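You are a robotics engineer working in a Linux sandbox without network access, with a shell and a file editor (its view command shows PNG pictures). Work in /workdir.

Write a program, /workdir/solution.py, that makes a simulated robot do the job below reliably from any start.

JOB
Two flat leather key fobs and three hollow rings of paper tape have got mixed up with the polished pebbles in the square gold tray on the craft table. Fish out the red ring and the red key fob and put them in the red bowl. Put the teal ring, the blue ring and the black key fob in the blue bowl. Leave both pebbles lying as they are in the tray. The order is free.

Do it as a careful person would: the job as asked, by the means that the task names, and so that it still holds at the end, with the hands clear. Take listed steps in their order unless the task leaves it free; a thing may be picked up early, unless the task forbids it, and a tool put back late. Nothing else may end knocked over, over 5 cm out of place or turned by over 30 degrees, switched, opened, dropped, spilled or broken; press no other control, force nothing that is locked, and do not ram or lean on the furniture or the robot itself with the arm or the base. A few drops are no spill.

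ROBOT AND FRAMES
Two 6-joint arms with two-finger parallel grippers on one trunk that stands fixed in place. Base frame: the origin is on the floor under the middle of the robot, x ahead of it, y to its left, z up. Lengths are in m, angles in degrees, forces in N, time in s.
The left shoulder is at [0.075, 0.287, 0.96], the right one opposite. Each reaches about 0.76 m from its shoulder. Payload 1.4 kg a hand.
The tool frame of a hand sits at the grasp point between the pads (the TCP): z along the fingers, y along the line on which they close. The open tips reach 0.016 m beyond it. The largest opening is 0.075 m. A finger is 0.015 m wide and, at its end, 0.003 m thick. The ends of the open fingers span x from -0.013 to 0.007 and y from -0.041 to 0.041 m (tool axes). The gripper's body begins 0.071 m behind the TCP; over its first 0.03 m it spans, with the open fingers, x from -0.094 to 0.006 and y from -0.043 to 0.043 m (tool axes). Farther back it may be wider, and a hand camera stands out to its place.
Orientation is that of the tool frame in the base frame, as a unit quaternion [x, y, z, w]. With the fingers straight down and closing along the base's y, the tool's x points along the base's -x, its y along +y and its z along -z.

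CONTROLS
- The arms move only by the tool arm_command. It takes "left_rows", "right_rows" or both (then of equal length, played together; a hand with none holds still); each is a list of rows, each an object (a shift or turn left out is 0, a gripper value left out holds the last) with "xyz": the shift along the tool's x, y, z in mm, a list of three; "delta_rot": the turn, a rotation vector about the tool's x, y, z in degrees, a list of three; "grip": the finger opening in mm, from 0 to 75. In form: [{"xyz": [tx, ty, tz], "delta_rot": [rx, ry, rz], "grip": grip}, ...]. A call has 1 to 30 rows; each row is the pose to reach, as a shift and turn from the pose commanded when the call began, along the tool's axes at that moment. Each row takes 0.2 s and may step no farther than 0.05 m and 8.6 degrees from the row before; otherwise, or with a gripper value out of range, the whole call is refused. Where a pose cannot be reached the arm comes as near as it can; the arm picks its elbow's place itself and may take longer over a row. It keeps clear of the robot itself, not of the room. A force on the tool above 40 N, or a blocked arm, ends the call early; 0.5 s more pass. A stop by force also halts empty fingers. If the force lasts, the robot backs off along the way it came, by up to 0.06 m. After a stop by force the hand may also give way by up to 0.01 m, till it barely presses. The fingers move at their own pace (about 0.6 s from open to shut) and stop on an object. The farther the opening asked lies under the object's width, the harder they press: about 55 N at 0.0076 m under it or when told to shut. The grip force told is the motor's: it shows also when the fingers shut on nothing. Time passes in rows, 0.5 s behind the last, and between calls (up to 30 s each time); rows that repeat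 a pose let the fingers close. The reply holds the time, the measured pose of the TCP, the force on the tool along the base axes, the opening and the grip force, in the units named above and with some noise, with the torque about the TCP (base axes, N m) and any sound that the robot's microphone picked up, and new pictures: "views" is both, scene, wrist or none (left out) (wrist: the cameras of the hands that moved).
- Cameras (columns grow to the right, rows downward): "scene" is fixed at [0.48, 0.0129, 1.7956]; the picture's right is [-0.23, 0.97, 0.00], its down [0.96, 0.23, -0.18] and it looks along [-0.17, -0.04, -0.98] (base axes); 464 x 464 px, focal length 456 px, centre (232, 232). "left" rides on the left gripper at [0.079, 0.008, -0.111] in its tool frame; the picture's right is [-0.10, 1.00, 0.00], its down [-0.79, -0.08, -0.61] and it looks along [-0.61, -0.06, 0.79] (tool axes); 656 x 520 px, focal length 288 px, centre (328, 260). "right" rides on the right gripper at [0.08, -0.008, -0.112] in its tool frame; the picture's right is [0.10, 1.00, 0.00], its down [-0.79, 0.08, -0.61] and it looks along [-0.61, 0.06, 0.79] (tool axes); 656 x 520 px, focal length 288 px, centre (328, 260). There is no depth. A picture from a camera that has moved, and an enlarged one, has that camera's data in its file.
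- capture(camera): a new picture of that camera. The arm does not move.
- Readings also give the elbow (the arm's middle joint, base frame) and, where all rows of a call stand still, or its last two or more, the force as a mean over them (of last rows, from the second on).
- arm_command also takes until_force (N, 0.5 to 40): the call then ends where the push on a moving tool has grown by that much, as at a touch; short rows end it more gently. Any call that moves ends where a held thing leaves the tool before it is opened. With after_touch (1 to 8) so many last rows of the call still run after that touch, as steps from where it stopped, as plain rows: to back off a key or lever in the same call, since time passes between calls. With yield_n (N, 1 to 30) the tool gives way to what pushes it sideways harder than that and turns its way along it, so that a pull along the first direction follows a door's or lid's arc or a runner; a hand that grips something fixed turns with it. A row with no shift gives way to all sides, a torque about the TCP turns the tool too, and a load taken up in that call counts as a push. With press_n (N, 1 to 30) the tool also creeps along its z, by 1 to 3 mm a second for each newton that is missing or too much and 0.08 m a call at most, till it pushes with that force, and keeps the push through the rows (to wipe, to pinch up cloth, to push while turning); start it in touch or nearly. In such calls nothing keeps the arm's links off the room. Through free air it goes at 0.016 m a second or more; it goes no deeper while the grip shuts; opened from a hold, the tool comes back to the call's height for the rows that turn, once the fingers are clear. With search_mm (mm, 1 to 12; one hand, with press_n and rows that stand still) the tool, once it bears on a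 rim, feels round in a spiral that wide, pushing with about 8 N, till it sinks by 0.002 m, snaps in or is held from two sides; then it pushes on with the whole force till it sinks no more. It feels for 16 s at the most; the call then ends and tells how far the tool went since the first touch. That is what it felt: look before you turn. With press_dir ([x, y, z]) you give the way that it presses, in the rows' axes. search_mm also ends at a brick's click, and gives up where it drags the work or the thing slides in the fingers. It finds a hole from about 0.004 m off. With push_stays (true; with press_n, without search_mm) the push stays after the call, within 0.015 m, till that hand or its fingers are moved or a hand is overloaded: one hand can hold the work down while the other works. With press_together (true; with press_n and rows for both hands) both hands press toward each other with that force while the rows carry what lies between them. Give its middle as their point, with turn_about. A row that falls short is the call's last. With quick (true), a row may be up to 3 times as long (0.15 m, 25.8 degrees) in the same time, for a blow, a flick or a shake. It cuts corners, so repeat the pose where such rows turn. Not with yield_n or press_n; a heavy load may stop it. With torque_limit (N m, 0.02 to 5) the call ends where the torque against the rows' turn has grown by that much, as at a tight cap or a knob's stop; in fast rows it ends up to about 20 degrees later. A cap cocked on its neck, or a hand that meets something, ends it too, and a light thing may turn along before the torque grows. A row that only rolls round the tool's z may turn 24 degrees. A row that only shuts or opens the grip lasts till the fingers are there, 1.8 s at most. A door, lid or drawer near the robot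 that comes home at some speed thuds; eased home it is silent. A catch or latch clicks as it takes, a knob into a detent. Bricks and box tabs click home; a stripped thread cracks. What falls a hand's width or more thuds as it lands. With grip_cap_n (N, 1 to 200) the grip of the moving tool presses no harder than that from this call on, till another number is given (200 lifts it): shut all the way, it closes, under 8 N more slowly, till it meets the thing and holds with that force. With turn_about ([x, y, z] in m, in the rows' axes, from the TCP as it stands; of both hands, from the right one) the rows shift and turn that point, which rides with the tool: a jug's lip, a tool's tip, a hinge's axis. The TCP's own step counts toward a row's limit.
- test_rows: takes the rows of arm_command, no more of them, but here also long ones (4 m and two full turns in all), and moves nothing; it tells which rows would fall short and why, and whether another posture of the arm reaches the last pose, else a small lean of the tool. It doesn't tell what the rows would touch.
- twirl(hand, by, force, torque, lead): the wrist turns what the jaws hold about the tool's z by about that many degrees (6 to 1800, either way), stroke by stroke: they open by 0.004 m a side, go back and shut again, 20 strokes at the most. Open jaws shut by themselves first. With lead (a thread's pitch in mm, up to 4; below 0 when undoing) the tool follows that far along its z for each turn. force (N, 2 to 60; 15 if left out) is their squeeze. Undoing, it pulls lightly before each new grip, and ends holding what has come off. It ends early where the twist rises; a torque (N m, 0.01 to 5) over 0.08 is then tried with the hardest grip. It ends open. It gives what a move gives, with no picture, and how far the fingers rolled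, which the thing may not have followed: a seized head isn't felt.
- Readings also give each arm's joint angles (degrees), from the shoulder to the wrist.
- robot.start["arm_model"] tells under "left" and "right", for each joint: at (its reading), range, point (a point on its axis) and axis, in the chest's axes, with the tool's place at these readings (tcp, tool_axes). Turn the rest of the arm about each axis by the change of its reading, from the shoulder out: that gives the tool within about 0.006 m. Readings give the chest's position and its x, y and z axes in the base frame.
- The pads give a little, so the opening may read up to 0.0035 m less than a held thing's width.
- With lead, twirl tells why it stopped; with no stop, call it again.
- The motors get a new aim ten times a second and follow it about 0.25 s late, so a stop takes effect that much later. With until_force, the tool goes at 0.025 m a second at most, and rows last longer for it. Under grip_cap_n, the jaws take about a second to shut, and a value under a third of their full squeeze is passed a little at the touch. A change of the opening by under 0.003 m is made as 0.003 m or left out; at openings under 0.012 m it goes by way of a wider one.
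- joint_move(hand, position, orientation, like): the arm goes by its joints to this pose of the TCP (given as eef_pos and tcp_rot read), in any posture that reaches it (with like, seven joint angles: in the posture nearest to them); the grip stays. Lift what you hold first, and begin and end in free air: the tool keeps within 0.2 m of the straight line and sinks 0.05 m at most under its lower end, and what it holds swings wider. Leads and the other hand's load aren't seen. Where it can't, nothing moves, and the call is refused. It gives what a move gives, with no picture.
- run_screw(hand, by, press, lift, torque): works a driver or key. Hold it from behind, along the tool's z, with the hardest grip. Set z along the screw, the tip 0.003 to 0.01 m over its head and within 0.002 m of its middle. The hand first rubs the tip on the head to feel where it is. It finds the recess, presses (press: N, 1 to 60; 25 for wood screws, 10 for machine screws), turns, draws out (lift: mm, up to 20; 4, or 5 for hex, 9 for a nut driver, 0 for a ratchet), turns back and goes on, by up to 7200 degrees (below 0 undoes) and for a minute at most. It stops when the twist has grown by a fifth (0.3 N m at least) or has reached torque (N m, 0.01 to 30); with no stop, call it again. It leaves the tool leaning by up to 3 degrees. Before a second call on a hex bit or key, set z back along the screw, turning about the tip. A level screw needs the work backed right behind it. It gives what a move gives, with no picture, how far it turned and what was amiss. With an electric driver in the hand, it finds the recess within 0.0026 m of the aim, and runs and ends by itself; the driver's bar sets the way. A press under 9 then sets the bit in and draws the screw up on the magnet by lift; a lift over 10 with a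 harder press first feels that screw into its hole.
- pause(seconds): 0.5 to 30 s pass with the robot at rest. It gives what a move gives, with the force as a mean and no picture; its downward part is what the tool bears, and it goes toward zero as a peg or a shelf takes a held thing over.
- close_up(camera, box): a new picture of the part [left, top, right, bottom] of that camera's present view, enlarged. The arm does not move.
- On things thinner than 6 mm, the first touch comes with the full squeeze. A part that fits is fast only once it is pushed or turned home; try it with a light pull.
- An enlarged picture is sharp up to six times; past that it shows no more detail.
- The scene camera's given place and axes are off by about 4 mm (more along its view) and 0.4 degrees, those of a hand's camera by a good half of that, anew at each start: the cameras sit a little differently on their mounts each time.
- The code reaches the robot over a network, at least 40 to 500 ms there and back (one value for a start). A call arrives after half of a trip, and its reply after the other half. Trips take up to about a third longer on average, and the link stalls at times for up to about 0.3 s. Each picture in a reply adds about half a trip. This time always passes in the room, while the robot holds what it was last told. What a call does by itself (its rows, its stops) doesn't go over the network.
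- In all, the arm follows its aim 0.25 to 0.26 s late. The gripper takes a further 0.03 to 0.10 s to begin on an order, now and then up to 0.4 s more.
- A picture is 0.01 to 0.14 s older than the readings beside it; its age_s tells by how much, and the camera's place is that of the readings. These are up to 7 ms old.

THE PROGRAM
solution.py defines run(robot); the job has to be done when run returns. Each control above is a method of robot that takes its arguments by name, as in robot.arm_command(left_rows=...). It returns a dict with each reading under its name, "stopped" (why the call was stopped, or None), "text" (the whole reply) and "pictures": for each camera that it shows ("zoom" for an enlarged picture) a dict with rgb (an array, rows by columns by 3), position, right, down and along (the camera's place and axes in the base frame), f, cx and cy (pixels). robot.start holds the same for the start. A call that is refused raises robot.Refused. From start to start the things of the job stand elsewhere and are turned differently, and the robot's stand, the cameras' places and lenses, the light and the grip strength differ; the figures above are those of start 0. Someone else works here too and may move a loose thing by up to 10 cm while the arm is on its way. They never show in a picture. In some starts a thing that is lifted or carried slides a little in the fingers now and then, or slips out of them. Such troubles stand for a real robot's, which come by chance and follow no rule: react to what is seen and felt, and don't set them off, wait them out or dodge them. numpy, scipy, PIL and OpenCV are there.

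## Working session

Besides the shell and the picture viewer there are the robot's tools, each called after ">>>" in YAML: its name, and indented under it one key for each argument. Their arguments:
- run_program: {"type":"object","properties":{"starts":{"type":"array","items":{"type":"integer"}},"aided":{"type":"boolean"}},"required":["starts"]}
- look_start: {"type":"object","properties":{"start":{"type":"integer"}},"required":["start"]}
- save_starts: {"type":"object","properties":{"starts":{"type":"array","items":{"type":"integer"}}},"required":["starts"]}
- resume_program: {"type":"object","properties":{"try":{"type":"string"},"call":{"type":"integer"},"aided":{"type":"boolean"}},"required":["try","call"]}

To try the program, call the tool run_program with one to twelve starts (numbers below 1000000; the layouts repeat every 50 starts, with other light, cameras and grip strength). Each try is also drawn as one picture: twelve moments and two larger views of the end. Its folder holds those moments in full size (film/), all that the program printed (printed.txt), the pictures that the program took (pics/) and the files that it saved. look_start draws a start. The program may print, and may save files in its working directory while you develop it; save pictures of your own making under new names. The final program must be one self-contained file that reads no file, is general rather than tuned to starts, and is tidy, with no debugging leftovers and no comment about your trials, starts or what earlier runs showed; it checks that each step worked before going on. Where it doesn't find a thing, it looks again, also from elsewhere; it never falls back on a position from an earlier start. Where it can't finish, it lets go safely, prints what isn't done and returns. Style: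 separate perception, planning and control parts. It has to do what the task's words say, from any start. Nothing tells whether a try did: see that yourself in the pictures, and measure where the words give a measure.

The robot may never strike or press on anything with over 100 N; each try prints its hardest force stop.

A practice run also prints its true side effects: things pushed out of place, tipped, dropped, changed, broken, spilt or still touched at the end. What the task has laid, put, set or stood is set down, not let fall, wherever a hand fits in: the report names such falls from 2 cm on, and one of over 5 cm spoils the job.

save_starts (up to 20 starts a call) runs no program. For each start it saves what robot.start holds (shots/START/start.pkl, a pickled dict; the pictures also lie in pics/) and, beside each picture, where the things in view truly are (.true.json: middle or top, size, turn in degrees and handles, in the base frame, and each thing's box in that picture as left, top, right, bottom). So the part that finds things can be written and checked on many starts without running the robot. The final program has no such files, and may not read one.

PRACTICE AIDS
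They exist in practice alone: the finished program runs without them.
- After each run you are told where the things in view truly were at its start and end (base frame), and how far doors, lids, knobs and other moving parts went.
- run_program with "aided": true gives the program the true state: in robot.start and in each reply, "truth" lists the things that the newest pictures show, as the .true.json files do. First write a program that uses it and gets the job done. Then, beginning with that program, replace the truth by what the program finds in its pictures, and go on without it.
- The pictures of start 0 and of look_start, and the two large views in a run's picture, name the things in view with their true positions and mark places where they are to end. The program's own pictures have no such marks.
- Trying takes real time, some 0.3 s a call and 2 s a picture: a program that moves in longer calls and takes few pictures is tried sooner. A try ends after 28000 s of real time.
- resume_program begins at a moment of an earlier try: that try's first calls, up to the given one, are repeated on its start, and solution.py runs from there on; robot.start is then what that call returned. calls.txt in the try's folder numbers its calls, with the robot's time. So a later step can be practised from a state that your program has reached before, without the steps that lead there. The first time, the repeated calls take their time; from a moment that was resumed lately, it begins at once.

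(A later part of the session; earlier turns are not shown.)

```bash
cd /workdir && wc -l src/*.py && cat src/a_head.py
```

```text
  197 src/a_head.py
  476 src/b_perception.py
  258 src/c_planning.py
  492 src/d_control.py
   50 src/z_debug.py
 1473 total
"""Sort the tape rings and key fobs out of the gold tray into the red and the blue bowl.

The scene camera surveys the table while the arms are out of its way. Close to a thing, the hand's
camera fits the known outlines to its picture, which tells where the hand truly is. Each thing is
taken, carried low and set down; the next survey checks the result. Lengths are in metres, angles in
radians.
"""
from dataclasses import dataclass, field, replace

import cv2
import numpy as np
from scipy import ndimage
from scipy.spatial.transform import Rotation

UP = np.array([0.0, 0.0, 1.0])
DEG = np.pi / 180


# ======================================================================================
# Geometry, and the shapes of the things and of the hand
# ======================================================================================

def turn(vector):
    """Rotation matrix (or matrices) of a rotation vector."""
    return Rotation.from_rotvec(vector).as_matrix()


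def turn_between(start, end):
    """Rotation vector, in base axes, that takes one orientation to another."""
    return Rotation.from_matrix(end @ np.swapaxes(start, -1, -2)).as_rotvec()


def angle_between(start, end):
    return np.arccos(np.clip((np.trace(start.T @ end) - 1) / 2, -1, 1))


def unit(vector):
    return vector / np.maximum(np.linalg.norm(vector, axis=-1, keepdims=True), 1e-12)


def heading(angle):
    return np.array([np.cos(angle), np.sin(angle), 0.0])


def apart(a, b):
    """Level distance between two points."""
    return float(np.linalg.norm(a[:2] - b[:2]))


@dataclass(frozen=True, eq=False)
class Pose:
    p: np.ndarray
    R: np.ndarray

    def __matmul__(self, other):
        return Pose(self.place(other.p), self.R @ other.R)

    def place(self, points):
        return np.asarray(points) @ self.R.T + self.p

    def inverse(self):
        return Pose(-self.p @ self.R, self.R.T)

    def shifted(self, shift):
        return Pose(self.p + shift, self.R)

    def nudged(self, step, pivot=None):
        """Shifted by step[:3] and turned by step[3:] about the pivot, all in base axes."""
        pivot = self.p if pivot is None else pivot
        R = turn(step[3:])
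        return Pose(pivot + step[:3] + R @ (self.p - pivot), R @ self.R)

    def step_to(self, other):
        return np.r_[other.p - self.p, turn_between(self.R, other.R)]


def rounded_box(half_x, half_y, radii):
    """Anticlockwise outline of a rectangle with the given corner radii."""
    arcs = []
    for k, (sign, radius) in enumerate(zip(((1, 1), (-1, 1), (-1, -1), (1, -1)), radii)):
        angles = (k + (np.arange(12) + 0.5) / 12) * np.pi / 2
        centre = np.array(sign) * (np.array([half_x, half_y]) - radius)
        arcs.append(centre + radius * np.c_[np.cos(angles), np.sin(angles)])
    return np.vstack(arcs)


def circle(radius):
    return rounded_box(radius, radius, [radius] * 4)


def at_height(outline, *heights):
    return np.vstack([np.c_[outline, np.full(len(outline), z)] for z in heights])


def convex_outline(points):
    """Anticlockwise outline of the points as seen from above."""
    return cv2.convexHull(np.ascontiguousarray(points[:, :2], np.float32))[:, 0].astype(float)


@dataclass(frozen=True, eq=False)
class Shape:
    """A thing's form in its own frame."""
    name: str
    corners: np.ndarray  # their convex hull is its outline; of a bowl or tray, the rim
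    core: np.ndarray     # points at which its colour shows from any side
    symmetry: float      # turn about its z after which it looks nearly the same; 0 for round things


TABLE_Z = 0.80
WORK_AREA = np.array([0.48, 0.0, TABLE_Z])

FOB_THICKNESS = 0.0035
FOB_OUTLINE = rounded_box(0.030, 0.020, (0.008, 0.016, 0.016, 0.008))
FOB = Shape("key fob", at_height(FOB_OUTLINE, FOB_THICKNESS / 2, -FOB_THICKNESS / 2),
            at_height(np.vstack([0.8 * FOB_OUTLINE, 0.4 * FOB_OUTLINE[::2]]), 0.0), np.pi)

RING_RADIUS, RING_BORE, RING_HEIGHT = 0.0218, 0.0148, 0.016
RING = Shape("ring", at_height(circle(RING_RADIUS), RING_HEIGHT / 2, -RING_HEIGHT / 2),
             at_height(circle((RING_RADIUS + RING_BORE) / 2), 0.0), 0.0)

BOWL_RADIUS, BOWL_FLOOR_RADIUS = 0.0599, 0.048
BOWL_FLOOR_Z, BOWL_RIM_Z = TABLE_Z + 0.005, TABLE_Z + 0.0405
BOWL = Shape("bowl", at_height(circle(BOWL_RADIUS), 0.0), at_height(circle(0.9 * BOWL_RADIUS), 0.0), 0.0)

TRAY_HALF, TRAY_FLOOR_HALF = 0.135, 0.126
TRAY_FLOOR_Z, TRAY_RIM_Z = TABLE_Z + 0.004, TABLE_Z + 0.045
TRAY_OUTLINE = rounded_box(TRAY_HALF, TRAY_HALF, [0.003] * 4)
TRAY = Shape("tray", at_height(TRAY_OUTLINE, 0.0), at_height(rounded_box(0.115, 0.115, [0.05] * 4), 0.0), np.pi / 2)

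PEBBLE_HEIGHT = 0.019


@dataclass(frozen=True, eq=False)
class Thing:
    shape: Shape
    colour: str
    pose: Pose

    @classmethod
    def lying(cls, shape, colour, point, level):
        """Level, over the point, with its lowest corner at this height."""
        return cls(shape, colour, Pose(np.r_[point[:2], level - shape.corners[:, 2].min()], np.eye(3)))

    @property
    def name(self):
        return f"{self.colour} {self.shape.name}"

    @property
    def corners(self):
        return self.pose.place(self.shape.corners)

    @property
    def bottom(self):
        return self.corners[:, 2].min()

    @property
    def tilt(self):
        return np.arccos(min(abs(self.pose.R[2, 2]), 1.0))

    def at(self, pose):
        return replace(self, pose=pose)

    def turned(self, R):
        """In another orientation, resting at the same height."""
        thing = self.at(Pose(self.pose.p, R))
        return thing.at(thing.pose.shifted((self.bottom - thing.bottom) * UP))

    def levelled(self):
        return self.at(Pose(self.pose.p, turn(np.arctan2(self.pose.R[1, 0], self.pose.R[0, 0]) * UP)))


def room_in_bowl(points, bowl):
    """Distance of each point from the bowl's inner wall; negative in the wall and beyond it."""
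    wall = np.interp(points[:, 2], (BOWL_FLOOR_Z, BOWL_RIM_Z), (BOWL_FLOOR_RADIUS, BOWL_RADIUS - 0.003))
    inward = wall - np.linalg.norm(points[:, :2] - bowl.pose.p[:2], axis=1)
    above = points[:, 2] - BOWL_RIM_Z
    return np.where(above > 0, np.hypot(np.maximum(inward, 0), above), inward)


# A finger in tool axes, level by level from its end: z, least x, greatest x, thickness.
FINGER_LEVELS = np.array([
    (0.016, -0.005, 0.007, 0.003), (0.006, -0.014, 0.007, 0.0045), (-0.004, -0.023, 0.007, 0.0062),
    (-0.014, -0.032, 0.007, 0.009), (-0.024, -0.042, 0.008, 0.012), (-0.035, -0.055, 0.008, 0.017),
    (-0.045, -0.075, 0.010, 0.024), (-0.056, -0.094, 0.010, 0.031)])
# The end of a finger as the hand's camera sees it; y counts from the pad.
FINGER_SILHOUETTE = np.array([(5.7, 6.2, -4.6), (5.9, 2.45, 15.3), (4.95, 0.1, 15.4), (-4.8, 0.0, 15.0),
                              (-18.7, 0.0, 0.1)]) / 1000
TIP_CORNER = np.array([0.0065, 0.0, 0.016])
CAMERA_CENTRE = np.array([0.085, 0.0, -0.118])
CAMERA_RADIUS = 0.026
FULL_GAP = 0.075


def finger_points(gap, side):
    """Points on the finger at +y (side 1) or -y (side -1), in tool axes, eight for each level."""
    return np.array([(x, side * (gap / 2 + y), z) for z, back, front, thickness in FINGER_LEVELS
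                     for x in np.linspace(back, front, 4) for y in (0.0, thickness)])
```

```bash
cd /workdir && cat src/b_perception.py
```

```text
# ======================================================================================
# Perception
# ======================================================================================

# How freely a fit may move something: standard deviations of shift (x, y, z) and turn (x, y, z).
FIXED = np.zeros(6)
SURVEYED = np.array([0.0007, 0.0007, 0.0005, 0, 0, 1 * DEG])
RESTING = np.array([0.002, 0.002, 0.002, 2 * DEG, 2 * DEG, 5 * DEG])
SLIDING = np.array([0.01, 0.01, 0.006, 0, 0, 15 * DEG])
ROCKING = np.array([0.01, 0.01, 0.008, 3 * DEG, 3 * DEG, 15 * DEG])
TUMBLED = np.array([0.006, 0.006, 0.008, 12 * DEG, 12 * DEG, 15 * DEG])
IN_THE_FINGERS = np.array([0.003, 0.0003, 0.003, 1 * DEG, 10 * DEG, 1 * DEG])

SEEN = 0.6        # quality from which a thing counts as found
WELL_SEEN = 0.85  # quality beyond which no better fit is sought
OUTLINE_POINTS = 64


@dataclass(frozen=True, eq=False)
class View:
    """A picture with its camera. `clear` is 1 where nothing known hides the room."""
    rgb: np.ndarray
    pose: Pose
    focal: float
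    centre: np.ndarray
    clear: np.ndarray

    @classmethod
    def of(cls, picture):
        axes = Rotation.from_matrix(np.column_stack([picture[k] for k in ("right", "down", "along")]))
        rgb = np.asarray(picture["rgb"], np.float32)
        return cls(rgb, Pose(np.array(picture["position"], float), axes.as_matrix()), picture["f"],
                   np.array([picture["cx"], picture["cy"]]) - 0.5, np.ones(rgb.shape[:2], np.float32))

    def at(self, pose):
        return replace(self, pose=pose)

    def project(self, points):
        local = self.pose.inverse().place(points)
        return self.centre + self.focal * local[..., :2] / np.maximum(local[..., 2:], 0.01)

    def on_plane(self, pixels, z):
        """Where the rays through these pixels meet the level plane at height z."""
        flat = (np.asarray(pixels, float) - self.centre) / self.focal
        rays = np.concatenate([flat, np.ones_like(flat[..., :1])], -1) @ self.pose.R.T
        return self.pose.p + rays * (z - self.pose.p[2]) / np.minimum(rays[..., 2:], -0.05)

    def scale(self, point):
        """Pixels per metre at that point."""
        return self.focal / max(self.pose.inverse().place(point)[2], 0.05)

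    def covered_by(self, points, grow=0):
        """Mask of the convex hull of these points, grown by so many pixels."""
        mask = np.zeros(self.clear.shape, np.uint8)
        pixels = np.round(np.clip(self.project(points), -9000, 9000)).astype(np.int32)
        return grown(cv2.fillConvexPoly(mask, cv2.convexHull(pixels), 1), grow)

    def without(self, *bodies, grow=5):
        clear = self.clear.copy()
        for points in bodies:
            clear[self.covered_by(points, grow)] = 0
        return replace(self, clear=clear)

    def rest_on(self, thing, level):
        """The thing moved along the line of sight till its lowest corner is at this height."""
        z = thing.pose.p[2] + level - thing.bottom
        return thing.at(Pose(self.on_plane(self.project(thing.pose.p), z), thing.pose.R))


def grown(mask, pixels):
    width = 2 * int(round(pixels)) + 1
    return cv2.dilate(mask.astype(np.uint8), cv2.getStructuringElement(cv2.MORPH_ELLIPSE, (width, width))) > 0


def sample(image, pixels):
    """Values of the image at rows of pixel positions; 0 outside it."""
    pixels = pixels.astype(np.float32)
    return cv2.remap(image, pixels[..., 0], pixels[..., 1], cv2.INTER_LINEAR)


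# ---- colours and edges

def colour_mask(view, colour):
    r, g, b = cv2.GaussianBlur(view.rgb, (0, 0), 0.7).transpose(2, 0, 1) + 1
    if colour == "red":
        return (r > 1.9 * g) & (r > 1.9 * b)
    if colour == "blue":
        return (b > 1.2 * g) & (b > 1.3 * r)
    if colour == "teal":
        return (g > 1.3 * r) & (b > 1.15 * r) & (b < 1.2 * g)
    if colour == "black":
        most, least = np.maximum(np.maximum(r, g), b), np.minimum(np.minimum(r, g), b)
        return (most < 0.55 * np.quantile(r, 0.75)) & (most < 1.5 * least + 8)
    wood = (r > g) & (g > 1.15 * b)  # gold is yellower and brighter than the table
    return (g / r > np.median((g / r)[wood]) + 0.05) & (g > np.median(g[wood])) & (g > 0.95 * b)


def contrast_image(view, shape):
    """A first channel that mostly rises from a thing to its background, and others that may change either way."""
    r, g, b = view.rgb.transpose(2, 0, 1)
    if shape is TRAY:
        return np.dstack([b + r - 2 * g, 0 * r])
    if shape is BOWL:  # the table and its mirror image in the glaze are yellower than the rim
        return np.dstack([2 * (g - b), 0 * r])
    return np.dstack([np.minimum(r, g), 0.6 * view.rgb])


def feature_image(view, thing):
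    """Three channels: where the thing's colour is, and the direction of edges as cosine and sine of twice their angle."""
    smooth = cv2.GaussianBlur(contrast_image(view, thing.shape), (0, 0), 1.2)
    dx, dy = (cv2.Sobel(smooth, -1, *order) / 8 for order in ((1, 0), (0, 1)))
    xx, yy, xy = (dx * dx).sum(2), (dy * dy).sum(2), (dx * dy).sum(2)
    strength = xx + yy + 3.5 ** 2
    image = np.dstack([colour_mask(view, thing.colour), (xx - yy) / strength, 2 * xy / strength])
    return cv2.GaussianBlur((image * view.clear[..., None]).astype(np.float32), (0, 0), 1.0)


def find_edges(view, image, pixels, normals, reach):
    """A steep, near edge of a contrast image along each normal. Gives (offset in pixels, edge found, spot in sight)."""
    steps = np.arange(-reach - 2, reach + 2.1, 0.5)
    spots = pixels[:, None] + steps[None, :, None] * normals[:, None]
    clear = sample(view.clear, spots)
    slopes = ndimage.gaussian_filter1d(sample(image, spots), 1.5, axis=1, order=1)
    slope = slopes[..., 0] + np.linalg.norm(slopes[..., 1:], axis=2)
    slope[ndimage.minimum_filter1d(clear, 7, axis=1) < 0.99] = 0
    peaks = np.where(slope == ndimage.maximum_filter1d(slope, 3, axis=1), slope, 0) / (1 + (steps / reach) ** 2 * 3)
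    peak = peaks[:, 4:-4].argmax(1) + 4
    before, top, after = (slope[np.arange(len(peak)), peak + k] for k in (-1, 0, 1))
    in_sight = clear[:, len(steps) // 2] > 0.99
    found = in_sight & (top > 2) & (top >= before) & (top >= after)
    offset = steps[peak] + 0.25 * np.clip((before - after) / np.minimum(before - 2 * top + after, -1e-6), -2, 2)
    return offset, found, in_sight


# ---- fitting known shapes

def outline_of(view, thing, corners, count):
    """Evenly spread points round these corners of the thing as seen, and their outward normals in the picture."""
    pixels = view.project(thing.pose.place(corners))
    starts = cv2.convexHull(pixels.astype(np.float32), returnPoints=False).ravel()
    ends = np.roll(starts, -1)
    sides = pixels[ends] - pixels[starts]
    lengths = np.linalg.norm(sides, axis=1)
    bounds = np.r_[0, np.cumsum(lengths)]
    along = (np.arange(count) + 0.5) / count * bounds[-1]
    side = np.clip(np.searchsorted(bounds, along) - 1, 0, len(starts) - 1)
    share = ((along - bounds[side]) / np.maximum(lengths[side], 1e-9))[:, None]
    points = corners[starts[side]] * (1 - share) + corners[ends[side]] * share
    return thing.pose.place(points), unit(np.c_[sides[side, 1], -sides[side, 0]])


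def model_edges(view, thing, with_face=True):
    """Points on the edges that the thing shows, outline first, and their normals in the picture."""
    points, normals = outline_of(view, thing, thing.shape.corners, OUTLINE_POINTS)
    facing = thing.pose.R[:, 2] @ unit(view.pose.p - thing.pose.p)
    if thing.shape is RING and with_face and abs(facing) > 0.3:
        for radius, outward in ((RING_RADIUS, 1), (RING_BORE, -1)):
            face = outline_of(view, thing, at_height(circle(radius), np.sign(facing) * RING_HEIGHT / 2), 40)
            points, normals = np.vstack([points, face[0]]), np.vstack([normals, outward * face[1]])
    return points, normals


def normal_gradient(view, points, normals):
    """How many pixels each point travels along its normal per metre of shift in the room."""
    local = view.pose.inverse().place(points)
    depth = np.maximum(local[:, 2:], 0.01)
    inward = -(normals * local[:, :2]).sum(1, keepdims=True) / depth
    return (view.focal / depth * np.c_[normals, inward]) @ view.pose.R.T


def robust_step(jacobian, misfit, state, tolerance):
    """Change of the state, counted in standard deviations of its prior, that best explains the misfit."""
    step = np.zeros(len(state))
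    for _ in range(6):
        weights = 2 / (1 + ((misfit - jacobian @ step) / tolerance) ** 2)
        weighted = jacobian.T * weights
        step = np.linalg.solve(weighted @ jacobian + np.eye(len(state)), weighted @ misfit - state)
    return step


@dataclass
class Fit:
    view: View
    things: list
    support: list  # for each thing, the share of its edges in sight that the picture shows
    sight: list    # for each thing, the share of its edges that is in sight


def fit_outlines(view, things, freedoms, camera_freedom=FIXED, pivot=None, reaches=(8, 5, 4, 3, 3), aligned=0,
                 first_guess=FIXED):
    """Move the things and the camera, each within its freedom, till their edges lie on those of the picture.

    Edges are sought within each of the reaches (pixels) in turn, for the first `aligned` things only close by.
    The camera starts from the first guess, which counts in units of its freedom.
    """
    pivot = view.pose.p if pivot is None else pivot
    images = [contrast_image(view, thing.shape) for thing in things]
    spread = np.concatenate([camera_freedom, *freedoms, [0.3]])  # the last is a common offset of all edges
    state = np.r_[first_guess, np.zeros(len(spread) - 6)]
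    fit = Fit(view.at(view.pose.nudged(first_guess * camera_freedom, pivot)), things, [], [])
    for widest in reaches:
        blocks, misfits, fit.support, fit.sight = [], [], [], []
        for k, (thing, image) in enumerate(zip(fit.things, images)):
            reach = min(widest, 4) if k < aligned else widest
            points, normals = model_edges(fit.view, thing, with_face=reach <= 4)
            offset, found, in_sight = find_edges(fit.view, image, fit.view.project(points), normals, reach)
            offset -= state[-1] * spread[-1]
            gradient = normal_gradient(fit.view, points, normals)
            block = np.zeros((len(points), len(spread)))
            block[:, :6] = -np.c_[gradient, np.cross(points - pivot, gradient)]
            block[:, 6 * k + 6:6 * k + 12] = np.c_[gradient, np.cross(points - thing.pose.p, gradient)]
            block[:, -1] = 1
            blocks.append(block[found] * spread)
            misfits.append(offset[found])
            fit.support.append((found & (np.abs(offset) < 1.5)).sum() / max(in_sight.sum(), 0.4 * len(points)))
            fit.sight.append(in_sight.mean())
        state += robust_step(np.vstack(blocks), np.concatenate(misfits), state, max(0.5, widest / 5))
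        steps = (state * spread)[:-1].reshape(-1, 6)
        fit.view = view.at(view.pose.nudged(steps[0], pivot))
        fit.things = [thing.at(thing.pose.nudged(step)) for thing, step in zip(things, steps[1:])]
    return fit


# ---- searching

def best_match(view, thing, features, around, radius):
    """Slide the thing over the picture within a radius of a point. Gives (score, the thing where it fits best)."""
    region = view.covered_by(around + at_height(circle(radius), 0.0))
    if not region.any():
        return -1.0, thing
    points, normals = model_edges(view, thing)
    middle = view.project(thing.pose.p)
    edge, core = view.project(points) - middle, view.project(thing.pose.place(thing.shape.core)) - middle
    beyond = (edge + normals * max(0.004 * view.scale(thing.pose.p), 2))[:OUTLINE_POINTS]
    half = int(np.abs(np.vstack([beyond, edge, core])).max()) + 2
    if half > 400:
        return -1.0, thing
    template = np.zeros((2 * half + 1, 2 * half + 1, 3), np.float32)
    nx, ny = normals.T
    for channel, spots, weights in ((0, core, 1.0), (0, beyond, -0.5), (1, edge, nx * nx - ny * ny), (2, edge, 2 * nx * ny)):
        columns, rows = np.round(spots + half).astype(int).T
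        np.add.at(template, (rows, columns, channel), weights / len(spots))
    left, top, width, height = cv2.boundingRect(region.astype(np.uint8))
    padded = cv2.copyMakeBorder(features, half, half, half, half, cv2.BORDER_CONSTANT)
    score = cv2.matchTemplate(padded[top:top + height + 2 * half, left:left + width + 2 * half], template, cv2.TM_CCORR)
    score[~region[top:top + height, left:left + width]] = -1
    row, column = np.unravel_index(score.argmax(), score.shape)
    return float(score[row, column]), thing.at(Pose(view.on_plane((left + column, top + row), thing.pose.p[2]), thing.pose.R))


def level_orientations(shape):
    return [turn(yaw * UP) for yaw in np.arange(0, max(shape.symmetry, 0.01), 15 * DEG)]


def tilted_orientations(shape):
    tilts, directions = ((0, 20, 40, 60, 80, 90), 12) if shape is RING else ((0, 25, 45, 65), 6)
    return [turn(tilt * DEG * heading(2 * np.pi * k / directions)) @ spin
            for tilt in tilts for k in range(directions if tilt else 1) for spin in level_orientations(shape)]


def refine(view, thing, features, freedom):
    """Fit a roughly placed thing to the picture, a fob either way round. Gives (quality up to 1, thing)."""
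    reach = max(4, round((0.012 if thing.shape is BOWL else 0.004) * view.scale(thing.pose.p)))
    reaches = (reach, reach, max(4, reach // 2), 4, 3, 3)
    flips = (0, np.pi) if thing.shape is FOB else (0,)
    fits = [fit_outlines(view, [thing.turned(thing.pose.R @ turn(flip * UP))], [freedom], reaches=reaches) for flip in flips]
    fit = max(fits, key=lambda option: option.support[0])
    core = view.project(fit.things[0].pose.place(thing.shape.core))[None]
    coloured = sample(features, core)[..., 0].sum() / max(sample(view.clear, core).sum(), 1)
    return min(fit.support[0], 1.3 * coloured), fit.things[0]


def find(view, guess, radius, orientations=None, freedom=SLIDING):
    """Search within a radius of the guess for a thing that rests about as high, level unless told otherwise.

    Gives (quality, thing).
    """
    orientations = orientations or level_orientations(guess.shape)
    features = feature_image(view, guess)
    matches = [best_match(view, guess.turned(R), features, guess.pose.p, radius) for R in orientations]
    matches.sort(key=lambda match: -match[0])
    fits = [refine(view, best_match(view, thing, features, thing.pose.p, 0.012)[1], features, freedom)
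            for _, thing in matches[:2 if len(matches) < 20 else 8]]
    return max(fits, key=lambda fit: fit[0])


def find_anyhow(view, guess, radius):
    """Like find, for a thing that may have turned over since it was last seen."""
    best = find(view, guess, radius, [guess.pose.R], TUMBLED if guess.tilt > 1 * DEG else ROCKING)
    if best[0] < WELL_SEEN:
        other = find(view, guess, radius, tilted_orientations(guess.shape), TUMBLED)
        if other[0] > best[0] + 0.05:
            return other
    return best


def find_pebbles(view, tray, known):
    """Outlines of whatever lies in the tray that is neither golden nor one of the known things."""
    r, g, b = cv2.GaussianBlur(view.rgb, (0, 0), 1.0).transpose(2, 0, 1)
    scale = view.scale(tray.pose.p)
    floor = view.covered_by(tray.pose.place(at_height(0.88 * TRAY_OUTLINE, TRAY_FLOOR_Z - TRAY_RIM_Z))) & (view.clear > 0)
    if not floor.any():
        return []
    mask = floor & (g < 0.8 * np.quantile(g[floor], 0.6)) & (b > 0.62 * r)
    for thing in known:
        mask &= ~view.covered_by(thing.corners, 0.002 * scale)
    labels, count = ndimage.label(grown(mask, 0.003 * scale))
    pebbles = []
    for label in range(1, count + 1):
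        rows, columns = np.nonzero(mask & (labels == label))
        if len(rows) > 1e-4 * scale ** 2:
            pebbles.append(convex_outline(view.on_plane(np.c_[columns, rows], TRAY_FLOOR_Z + PEBBLE_HEIGHT / 2)))
    return pebbles


# ---- the hand's camera

def calibrate_mount(view, gap):
    """Pose of a hand's camera in the tool frame, from the fingertips in its picture. Gives (quality, pose)."""
    points, tangents = [], []
    for side in (1, -1):
        line = (FINGER_SILHOUETTE + (0, gap / 2, 0)) * (1, side, 1)
        for start, end, count in zip(line, line[1:], (8, 3, 5, 8)):
            points += [start + (end - start) * k / (count + 1) for k in range(1, count + 1)]
            tangents += [side * unit(start - end)] * count
    points, tangents = np.array(points), np.array(tangents)
    image, spread, state, shifted = contrast_image(view, None), 0.004, np.zeros(3), view
    for reach in (14, 10, 6, 3, 3):
        pixels = shifted.project(points)
        along = shifted.project(points + 1e-4 * tangents) - pixels
        normals = unit(np.c_[along[:, 1], -along[:, 0]])
        offset, found, _ = find_edges(shifted, image, pixels, normals, reach)
        jacobian = -spread * normal_gradient(shifted, points, normals)
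        state += robust_step(jacobian[found], offset[found], state, max(0.5, reach / 4))
        shifted = view.at(view.pose.shifted(spread * state))
    return np.mean(found & (np.abs(offset) < 0.8)), shifted.pose


def locate_camera(view, expected, seen, landmarks, freedom, camera_freedom):
    """Move a hand's camera so that a thing seen in its picture is where it is expected, and the landmarks too."""
    view = view.at(view.pose.shifted(expected.pose.p - seen.pose.p))
    fits = []
    for guess in np.vstack([np.zeros(3), np.eye(3), -np.eye(3)]):
        fits.append(fit_outlines(view, [expected, *landmarks], [freedom] + [SURVEYED] * len(landmarks), camera_freedom,
                                 expected.pose.p, (16, 12, 8, 5, 4, 3, 3), aligned=1, first_guess=np.r_[0, 0, 0, guess]))
        if all(support > WELL_SEEN or sight < 0.5 for support, sight in zip(fits[-1].support, fits[-1].sight)):
            break
    return max(fits, key=lambda fit: 2 * fit.support[0] + sum(fit.support[1:]))


# ---- the scene camera

@dataclass
class Scene:
    tray: Thing = None
    bowls: dict = field(default_factory=dict)    # by colour
    items: dict = field(default_factory=dict)    # by name
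    pebbles: list = field(default_factory=list)  # outlines

    def bowl_at(self, point):
        return next((bowl for bowl in self.bowls.values() if apart(point, bowl.pose.p) < BOWL_RADIUS - 0.004), None)

    def floor_at(self, point):
        if self.bowl_at(point):
            return BOWL_FLOOR_Z
        in_tray = np.abs(self.tray.pose.inverse().place(point)[:2]).max() < TRAY_HALF
        return TRAY_FLOOR_Z if in_tray else TABLE_Z

    def others(self, item):
        return [thing for thing in self.items.values() if thing.name != item.name]

    def landmarks(self, item):
        """Things near the item whose places are known well."""
        level = [thing for thing in self.others(item) if thing.tilt < 1 * DEG and not self.bowl_at(thing.pose.p)]
        return [thing for thing in [*level, *self.bowls.values()] if apart(thing.pose.p, item.pose.p) < 0.15]

    def shift_bowl(self, bowl, shift):
        """Take note that a bowl has been moved with what lies in it."""
        for thing in list(self.items.values()):
            if self.bowl_at(thing.pose.p) is bowl:
                self.items[thing.name] = thing.at(thing.pose.shifted(shift))
        self.bowls[bowl.colour] = bowl.at(bowl.pose.shifted(shift))


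class Surveyor:
    """Finds the tray, the bowls and the things with the scene camera."""

    def __init__(self, robot):
        self.robot = robot
        self.overview = None
        self.close_ups = {}

    def capture(self):
        self.overview = View.of(self.robot.capture(camera="scene")["pictures"]["scene"])
        self.close_ups = {}

    def close_up(self, key, point, half_width):
        if key not in self.close_ups:
            size = np.array(self.overview.clear.shape[::-1])
            half = min(half_width * self.overview.scale(point), size.min() / 2)
            middle = np.clip(self.overview.project(point), half, size - half)
            box = [int(edge) for edge in np.r_[middle - half, middle + half]]
            self.close_ups[key] = View.of(self.robot.close_up(camera="scene", box=box)["pictures"]["zoom"])
        return self.close_ups[key]

    def find_vessel(self, shape, colour):
        """A bowl or the tray, or None."""
        rim, half_width = (BOWL_RIM_Z, 0.085) if shape is BOWL else (TRAY_RIM_Z, 0.19)
        quality, vessel = find(self.overview, Thing.lying(shape, colour, WORK_AREA, rim), 0.6)
        if quality < SEEN / 2:
            return None
        vessel = self.overview.rest_on(vessel, rim)
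        view = self.close_up(vessel.name, vessel.pose.p, half_width)
        quality, vessel = find(view, vessel, 0.02, [vessel.pose.R])
        debug(f"  {vessel.name} {quality:.2f} {view.rest_on(vessel, rim).pose.p.round(4)}")
        return view.rest_on(vessel, rim) if quality > SEEN else None

    def places(self, scene, far):
        """Where to seek a thing: (view, middle, radius, the bowl that it would lie in)."""
        bowls = list(scene.bowls.values())
        hidden = [np.vstack([bowl.corners, bowl.pose.place(at_height(circle(0.049), TABLE_Z - BOWL_RIM_Z))])
                  for bowl in bowls]
        yield self.close_up(scene.tray.name, scene.tray.pose.p, 0.19).without(*hidden, grow=1), scene.tray.pose.p, 0.17, None
        for bowl in bowls:
            yield self.close_up(bowl.name, bowl.pose.p, 0.085), bowl.pose.p, 0.04, bowl
        middles = [bowl.pose.p for bowl in bowls]
        if far:
            middles += [scene.tray.pose.p + (x, y, 0) for x in (-0.05, 0.2) for y in (-0.42, -0.14, 0.14, 0.42)]
        for k, middle in enumerate(middles):
            yield self.close_up(k, middle, 0.21).without(*hidden, grow=1), middle, 0.19, None

    def find_item(self, scene, shape, colour, tilted, far):
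        """The best sighting of a ring or fob as (quality, thing); None for the thing if there is none."""
        best = (0.0, None)
        for view, middle, radius, bowl in self.places(scene, far):
            guess = Thing.lying(shape, colour, middle, scene.floor_at(middle))
            view = view.without(*(item.corners for item in scene.items.values() if item.colour == colour), grow=2)
            quality, item = (find(view, guess, radius, tilted_orientations(shape), TUMBLED) if tilted
                             else find(view, guess, radius))
            item = view.rest_on(item, guess.bottom)
            item = view.rest_on(item, scene.floor_at(item.pose.p))
            if quality > best[0] and (bowl is None or room_in_bowl(item.corners, bowl).min() > -0.005):
                best = (quality, item)
            if best[0] > WELL_SEEN:
                break
        return best

    def survey(self, wanted, covered, before):
        """The scene with the wanted things (shape, colour) that are in sight.

        The things named in `covered` may lie under others, and are not sought far. A vessel that cannot be
        seen now is taken to stand as in the scene before.
        """
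        self.capture()
        scene = Scene(self.find_vessel(TRAY, "gold") or before.tray)
        if scene.tray is None:
            return scene
        for colour in ("red", "blue"):
            bowl = self.find_vessel(BOWL, colour) or before.bowls.get(colour)
            if bowl:
                scene.bowls[colour] = bowl
        for shape, colour in sorted(wanted, key=lambda kind: kind[0] is FOB):
            name = f"{colour} {shape.name}"
            quality, item = self.find_item(scene, shape, colour, tilted=False, far=False)
            for far in (False, True):
                if name not in covered and quality < (SEEN if far else SEEN + 0.15):
                    quality, item = max((quality, item), self.find_item(scene, shape, colour, tilted=True, far=far),
                                        key=lambda sighting: sighting[0])
            debug(f"  {name} {quality:.2f}", "" if item is None else f"{item.pose.p.round(4)} tilt {item.tilt / DEG:.0f}")
            if quality > WELL_SEEN or quality > SEEN and (name not in covered or scene.bowl_at(item.pose.p)):
                scene.items[name] = item
        scene.pebbles = find_pebbles(self.close_up(scene.tray.name, scene.tray.pose.p, 0.19), scene.tray, scene.items.values())
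        debug("  pebbles", [p.mean(0).round(3) for p in scene.pebbles])
        return scene
```

```bash
cd /workdir && cat src/c_planning.py
```

```text
# ======================================================================================
# Planning
# ======================================================================================

CARRY_Z = TRAY_RIM_Z + 0.012  # lowest point of the hand and its load on the way
LOOK_Z = TRAY_RIM_Z + 0.025   # fingertips for the first look at a thing
SPARE_GAP = 0.018             # how much wider than a thing the fingers come down
RELEASE_GAP = 0.010           # how much wider than a thing they open to let it go
GRIP_DEPTH = 0.0065           # how far the fingertips reach below the middle of a thing
RING_SEAT = 0.0245            # two rings lie this far to each side of a bowl's middle


class Kinematics:
    """Joint model of one arm, for many poses at a time."""

    def __init__(self, start, side):
        model = start["arm_model"][side]
        chest = Pose(np.array(start["chest position"]), np.array(start["chest axes"]).T)
        joints = [k for k, axis in enumerate(model["axis"]) if any(axis)]
        self.home = np.radians(model["at"])[joints]
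        self.limits = np.radians(model["range"])[joints]
        self.points = chest.place(np.array(model["point"])[joints])
        self.axes = unit(np.array(model["axis"])[joints] @ chest.R.T)
        self.tool = chest @ Pose(np.array(model["tcp"]), Rotation.from_matrix(np.array(model["tool_axes"]).T).as_matrix())
        self.shoulder = self.points[0]

    def azimuth(self, point):
        """Direction in which the point lies from the arm's first joint."""
        offset = point - self.shoulder
        return np.arctan2(offset[..., 1], offset[..., 0])

    def forward(self, angles):
        """Tool positions, orientations and Jacobians for rows of joint angles."""
        R, shift = np.tile(np.eye(3), (len(angles), 1, 1)), np.zeros((len(angles), 3))
        axes, points = [], []
        for axis, point, change in zip(self.axes, self.points, (angles - self.home).T):
            axes.append(R @ axis)
            points.append(R @ point + shift)
            R = R @ turn(np.outer(change, axis))
            shift = points[-1] - R @ point
        position, axes, points = R @ self.tool.p + shift, np.stack(axes, 2), np.stack(points, 2)
        linear = np.cross(axes, position[:, :, None] - points, axis=1)
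        return position, R @ self.tool.R, np.concatenate([linear, axes], 1)

    def inverse(self, poses):
        """Elbow-up joint angles for the poses, and how far each stays from the joints' ends (< 0: out of reach)."""
        position, R = np.array([pose.p for pose in poses]), np.array([pose.R for pose in poses])
        angles = np.tile(np.radians([0.0, 45, 70, 60, 90, 0]), (len(poses), 1))
        angles[:, 0] = self.azimuth(position) * self.axes[0, 2]
        roll = self.forward(angles)[1].transpose(0, 2, 1) @ R
        angles[:, 5] = (np.arctan2(roll[:, 1, 0] - roll[:, 0, 1], roll[:, 0, 0] + roll[:, 1, 1])
                        * np.sign(self.axes[5] @ self.tool.R[:, 2]))
        weights = np.array([1, 1, 1, 0.2, 0.2, 0.2])
        for _ in range(20):
            reached, reached_R, jacobian = self.forward(angles)
            miss = np.c_[position - reached, turn_between(reached_R, R)] * weights
            jacobian = jacobian * weights[:, None]
            across = jacobian.transpose(0, 2, 1)
            change = np.linalg.solve(across @ jacobian + 1e-4 * np.eye(6), across @ miss[:, :, None])
            angles += np.clip(change[:, :, 0], -0.4, 0.4)
            angles[:, 2] = np.maximum(angles[:, 2], 20 * DEG)
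        room = np.minimum(angles - self.limits[:, 0], self.limits[:, 1] - angles).min(1)
        room = np.minimum(room, (angles[:, 2] - 24 * DEG) / 3)
        return angles, np.where(np.linalg.norm(miss, axis=1) < 1e-3, room, -1.0)

    def swing(self, start, end, heights):
        """Poses from start to end along a straight line in joint space.

        `heights` gives a pose's lowest point; that changes evenly on the way.
        """
        (first, last), _ = self.inverse([start, end])
        shares = np.linspace(0, 1, 41)[1:-1]
        positions, orientations, _ = self.forward(first + shares[:, None] * (last - first))
        wanted = heights(start) + shares * (heights(end) - heights(start))
        poses = [Pose(p, R) for p, R in zip(positions, orientations)]
        return [pose.shifted((z - heights(pose)) * UP) for pose, z in zip(poses, wanted)] + [end]


def tool_axes(closing, lean):
    """Fingers down and closing along a level line, their tips swung forward about that line by the lean."""
    return np.column_stack([np.cross(closing, -UP), closing, -UP]) @ turn([0, -lean, 0])


def lean_of(tool):
    return np.arctan2(-tool.R[2, 0], -tool.R[2, 2])


def lowest(tool, gap, load=None):
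    """Height of the lowest point of the fingers and of their load (a thing in the tool frame)."""
    points = [finger_points(gap, side)[:16] for side in (1, -1)] + ([load.corners] if load else [])
    return tool.place(np.vstack(points))[:, 2].min()


def raised(tool, gap, height, load=None):
    """The tool pose moved up or down so that the lowest point of fingers and load is at this height."""
    return tool.shifted((height - lowest(tool, gap, load)) * UP)


class Obstacles:
    """What the hand has to avoid while it takes or sets down an item, perhaps inside a bowl."""

    def __init__(self, scene, item, bowl):
        self.bowl = bowl
        self.bodies = [(outline, TRAY_FLOOR_Z + PEBBLE_HEIGHT) for outline in scene.pebbles]
        for inner, top in ((TRAY_FLOOR_HALF, TRAY_FLOOR_Z + 0.012), (TRAY_FLOOR_HALF + 0.003, TRAY_RIM_Z)):
            wall = at_height(np.array([(x, y) for x in (inner, TRAY_HALF) for y in (-TRAY_HALF, TRAY_HALF)]), 0.0)
            self.bodies += [(convex_outline(scene.tray.pose.place(wall @ turn(k * np.pi / 2 * UP))), top) for k in range(4)]
        for thing in [*scene.bowls.values(), *scene.others(item)]:
            if thing is not bowl:
                self.bodies.append((convex_outline(thing.corners[::3]), thing.corners[:, 2].max()))

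    def distance(self, points):
        """Distance of each point from the nearest obstacle; negative inside."""
        nearest = room_in_bowl(points, self.bowl) if self.bowl else np.full(len(points), np.inf)
        for outline, top in self.bodies:
            sides = np.roll(outline, -1, 0) - outline
            normals = unit(np.c_[sides[:, 1], -sides[:, 0]])
            beside = (points[:, :2] @ normals.T - (outline * normals).sum(1)).max(1)
            above = points[:, 2] - top
            nearest = np.minimum(nearest, np.where((beside > 0) & (above > 0), np.hypot(beside, above),
                                                   np.maximum(beside, above)))
        return nearest

    def clearance(self, tools, gaps):
        """Least room round the fingers and the camera, for each tool pose with its finger opening."""
        points = np.array([tool.place(np.vstack([finger_points(gap, 1), finger_points(gap, -1), CAMERA_CENTRE]))
                           for tool, gap in zip(tools, gaps)])
        room = self.distance(points.reshape(-1, 3)).reshape(len(tools), -1)
        return np.minimum(room[:, :-1].min(1), np.minimum(room[:, -1], points[:, -1, 2] - TRAY_RIM_Z + 0.015) - CAMERA_RADIUS)


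def crowding(room):
    """Cost of having so little room."""
    return np.where(room > -0.002, (np.maximum(0.0, 0.010 - room) / 0.003) ** 2, np.inf)


def strain(arm, low, high):
    """Cost of each pair of poses for the arm's joints; infinite where one is out of reach."""
    angles, room = arm.kinematics.inverse([arm.as_read(pose) for pose in low + high])
    room = np.minimum(room[:len(low)], room[len(low):])
    cost = (np.maximum(0, 6 * DEG - room) / (3 * DEG)) ** 2 + (angles[:len(low), 5] / (90 * DEG)) ** 2
    return np.where(room > 1 * DEG, cost, np.inf)


@dataclass
class Grasp:
    tool: Pose
    width: float    # of the thing between the pads
    gap: float      # opening with which the fingers come down
    on_floor: bool  # the fingertips have to bear on the floor to get hold of it
    cost: float


def closing_lines(item):
    """Level lines along which the fingers can close on the item, each with how far it is askew, and a cost."""
    if item.shape is RING:
        lines = [heading(yaw) for yaw in np.arange(0, 360, 10) * DEG]
        return [(line, np.arcsin(abs(line @ item.pose.R[:, 2])), 0.0) for line in lines]
    return [(sign * unit(axis * (1, 1, 0)), np.arcsin(min(abs(axis[2]), 1)), cost)
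            for axis, cost in ((item.pose.R[:, 1], 0.0), (item.pose.R[:, 0], 3.0)) for sign in (1, -1)]


def grasp_options(item, floor):
    best_lean = 15 * DEG if item.shape is RING else 5 * DEG
    shifts = (0.0,) if item.shape is RING else (0.0, 0.008, -0.008)
    for line, askew, line_cost in closing_lines(item):
        if askew > (25 if item.shape is RING else 40) * DEG:
            continue
        width = np.ptp(item.corners @ line)
        tips = item.pose.p[2] - width / 2 * np.tan(askew) - GRIP_DEPTH
        forward = np.cross(line, UP)
        for shift in shifts:
            corner = np.r_[item.pose.p[:2], max(tips, floor)] + (shift - 0.005) * forward
            for lean in np.arange(-6, 46, 3) * DEG:
                R = tool_axes(line, lean)
                tool = raised(Pose(corner - R @ TIP_CORNER, R), width, corner[2])
                for spare, spare_cost in ((SPARE_GAP, 0.0), (0.55 * SPARE_GAP, 2.0)):
                    cost = (line_cost + spare_cost + (askew / (10 * DEG)) ** 2 + abs(lean - best_lean) / (10 * DEG)
                            + abs(shift) / 0.004)
                    yield Grasp(tool, width, min(width + spare, FULL_GAP), tips < floor - 0.002, cost)


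def plan_grasp(arm, scene, item, extra_cost):
    """Grasps that are in reach and free, the cheapest of each lean, best first."""
    options = list(grasp_options(item, scene.floor_at(item.pose.p)))
    if not options:
        return []
    tools = [option.tool for option in options]
    room = Obstacles(scene, item, scene.bowl_at(item.pose.p)).clearance(tools, [option.gap for option in options])
    costs = (crowding(room) + strain(arm, tools, [raised(option.tool, option.gap, LOOK_Z) for option in options])
             + [option.cost + extra_cost(option) for option in options])
    by_lean = {}
    for k in np.argsort(costs):
        if np.isfinite(costs[k]):
            by_lean.setdefault(round(lean_of(tools[k]) / DEG), replace(options[k], cost=costs[k]))
    return list(by_lean.values())


def bowl_seats(arm, scene, item, bowl, rings_to_come):
    """Places (point, cost) for an item in a bowl, leaving room for the rings that are there or are to come."""
    contents = [thing for thing in scene.others(item) if scene.bowl_at(thing.pose.p) is bowl]
    rings = [thing for thing in contents if thing.shape is RING]
    middle = bowl.pose.p
    if item.shape is FOB or not (rings or rings_to_come):
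        points = [middle]
    elif rings:
        points = [middle - RING_SEAT * unit((rings[0].pose.p - middle) * (1, 1, 0))]
    else:
        points = [middle + RING_SEAT * heading(arm.kinematics.azimuth(middle) + yaw) for yaw in (0, 1, -1)]
    seats = []
    for k, point in enumerate(points):
        under = [ring.corners[:, 2].max() for ring in rings if apart(point, ring.pose.p) < 2 * RING_RADIUS - 0.005]
        floor = max(under, default=BOWL_FLOOR_Z + (FOB_THICKNESS if item.shape is RING else 0))
        seats.append((np.r_[point[:2], floor], float(k > 0)))
    return seats


def tray_seats(scene, item, towards):
    """The free places (point, cost) on the tray's floor that are nearest to a point."""
    grid = np.arange(-0.09, 0.091, 0.015)
    points = scene.tray.pose.place([(x, y, TRAY_FLOOR_Z - TRAY_RIM_Z) for x in grid for y in grid])
    room = Obstacles(scene, item, None).distance(points) - np.linalg.norm(item.shape.corners[:, :2], axis=1).max()
    costs = crowding(room - 0.005) + np.linalg.norm((points - towards)[:, :2], axis=1) / 0.03
    return [(points[k], costs[k] - costs.min()) for k in np.argsort(costs)[:3] if np.isfinite(costs[k])]


@dataclass
class Release:
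    R: np.ndarray     # of the tool
    seat: np.ndarray  # the point under the load's middle on which it is to rest
    cost: float

    def tool(self, gap, load):
        return raised(Pose(self.seat - self.R @ load.pose.p, self.R), gap, self.seat[2], load)


def plan_release(arm, scene, load, gap, seats, bowl):
    """The best way to set a load down, as level as may be, on one of the seats; None if there is none."""
    level = np.arctan(load.pose.R[0, 2] / (load.pose.R[2, 2] or 1e-9))
    leans = np.unique(np.clip(np.r_[level + np.array([0, 6, -6, 12, -12]) * DEG, 0, 20 * DEG, 40 * DEG], -15 * DEG, 45 * DEG))
    options = [Release(tool_axes(heading(yaw), lean), seat, seat_cost + np.hypot((lean - level) / (3 * DEG), 1) - 1)
               for seat, seat_cost in seats for lean in leans for yaw in np.arange(0, 360, 10) * DEG]
    if not options:
        return None
    tools = [option.tool(gap, load) for option in options]
    room = Obstacles(scene, load, bowl).clearance(tools, [gap] * len(tools))
    costs = (crowding(room + 0.002) + strain(arm, tools, [raised(tool, gap, CARRY_Z, load) for tool in tools])
             + [option.cost for option in options])
    return replace(options[costs.argmin()], cost=costs.min()) if np.isfinite(costs.min()) else None


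def plan_look(arm, point):
    """A tool pose from which the hand's camera overlooks the surroundings of the point, or None."""
    across = heading(arm.kinematics.azimuth(point) + np.pi / 2)
    tools = [Pose(np.r_[point[:2], LOOK_Z + 0.06], tool_axes(across, lean)) for lean in np.arange(15, 61, 5) * DEG]
    return next((tool for tool, room in zip(tools, arm.kinematics.inverse(tools)[1]) if room > 3 * DEG), None)
```

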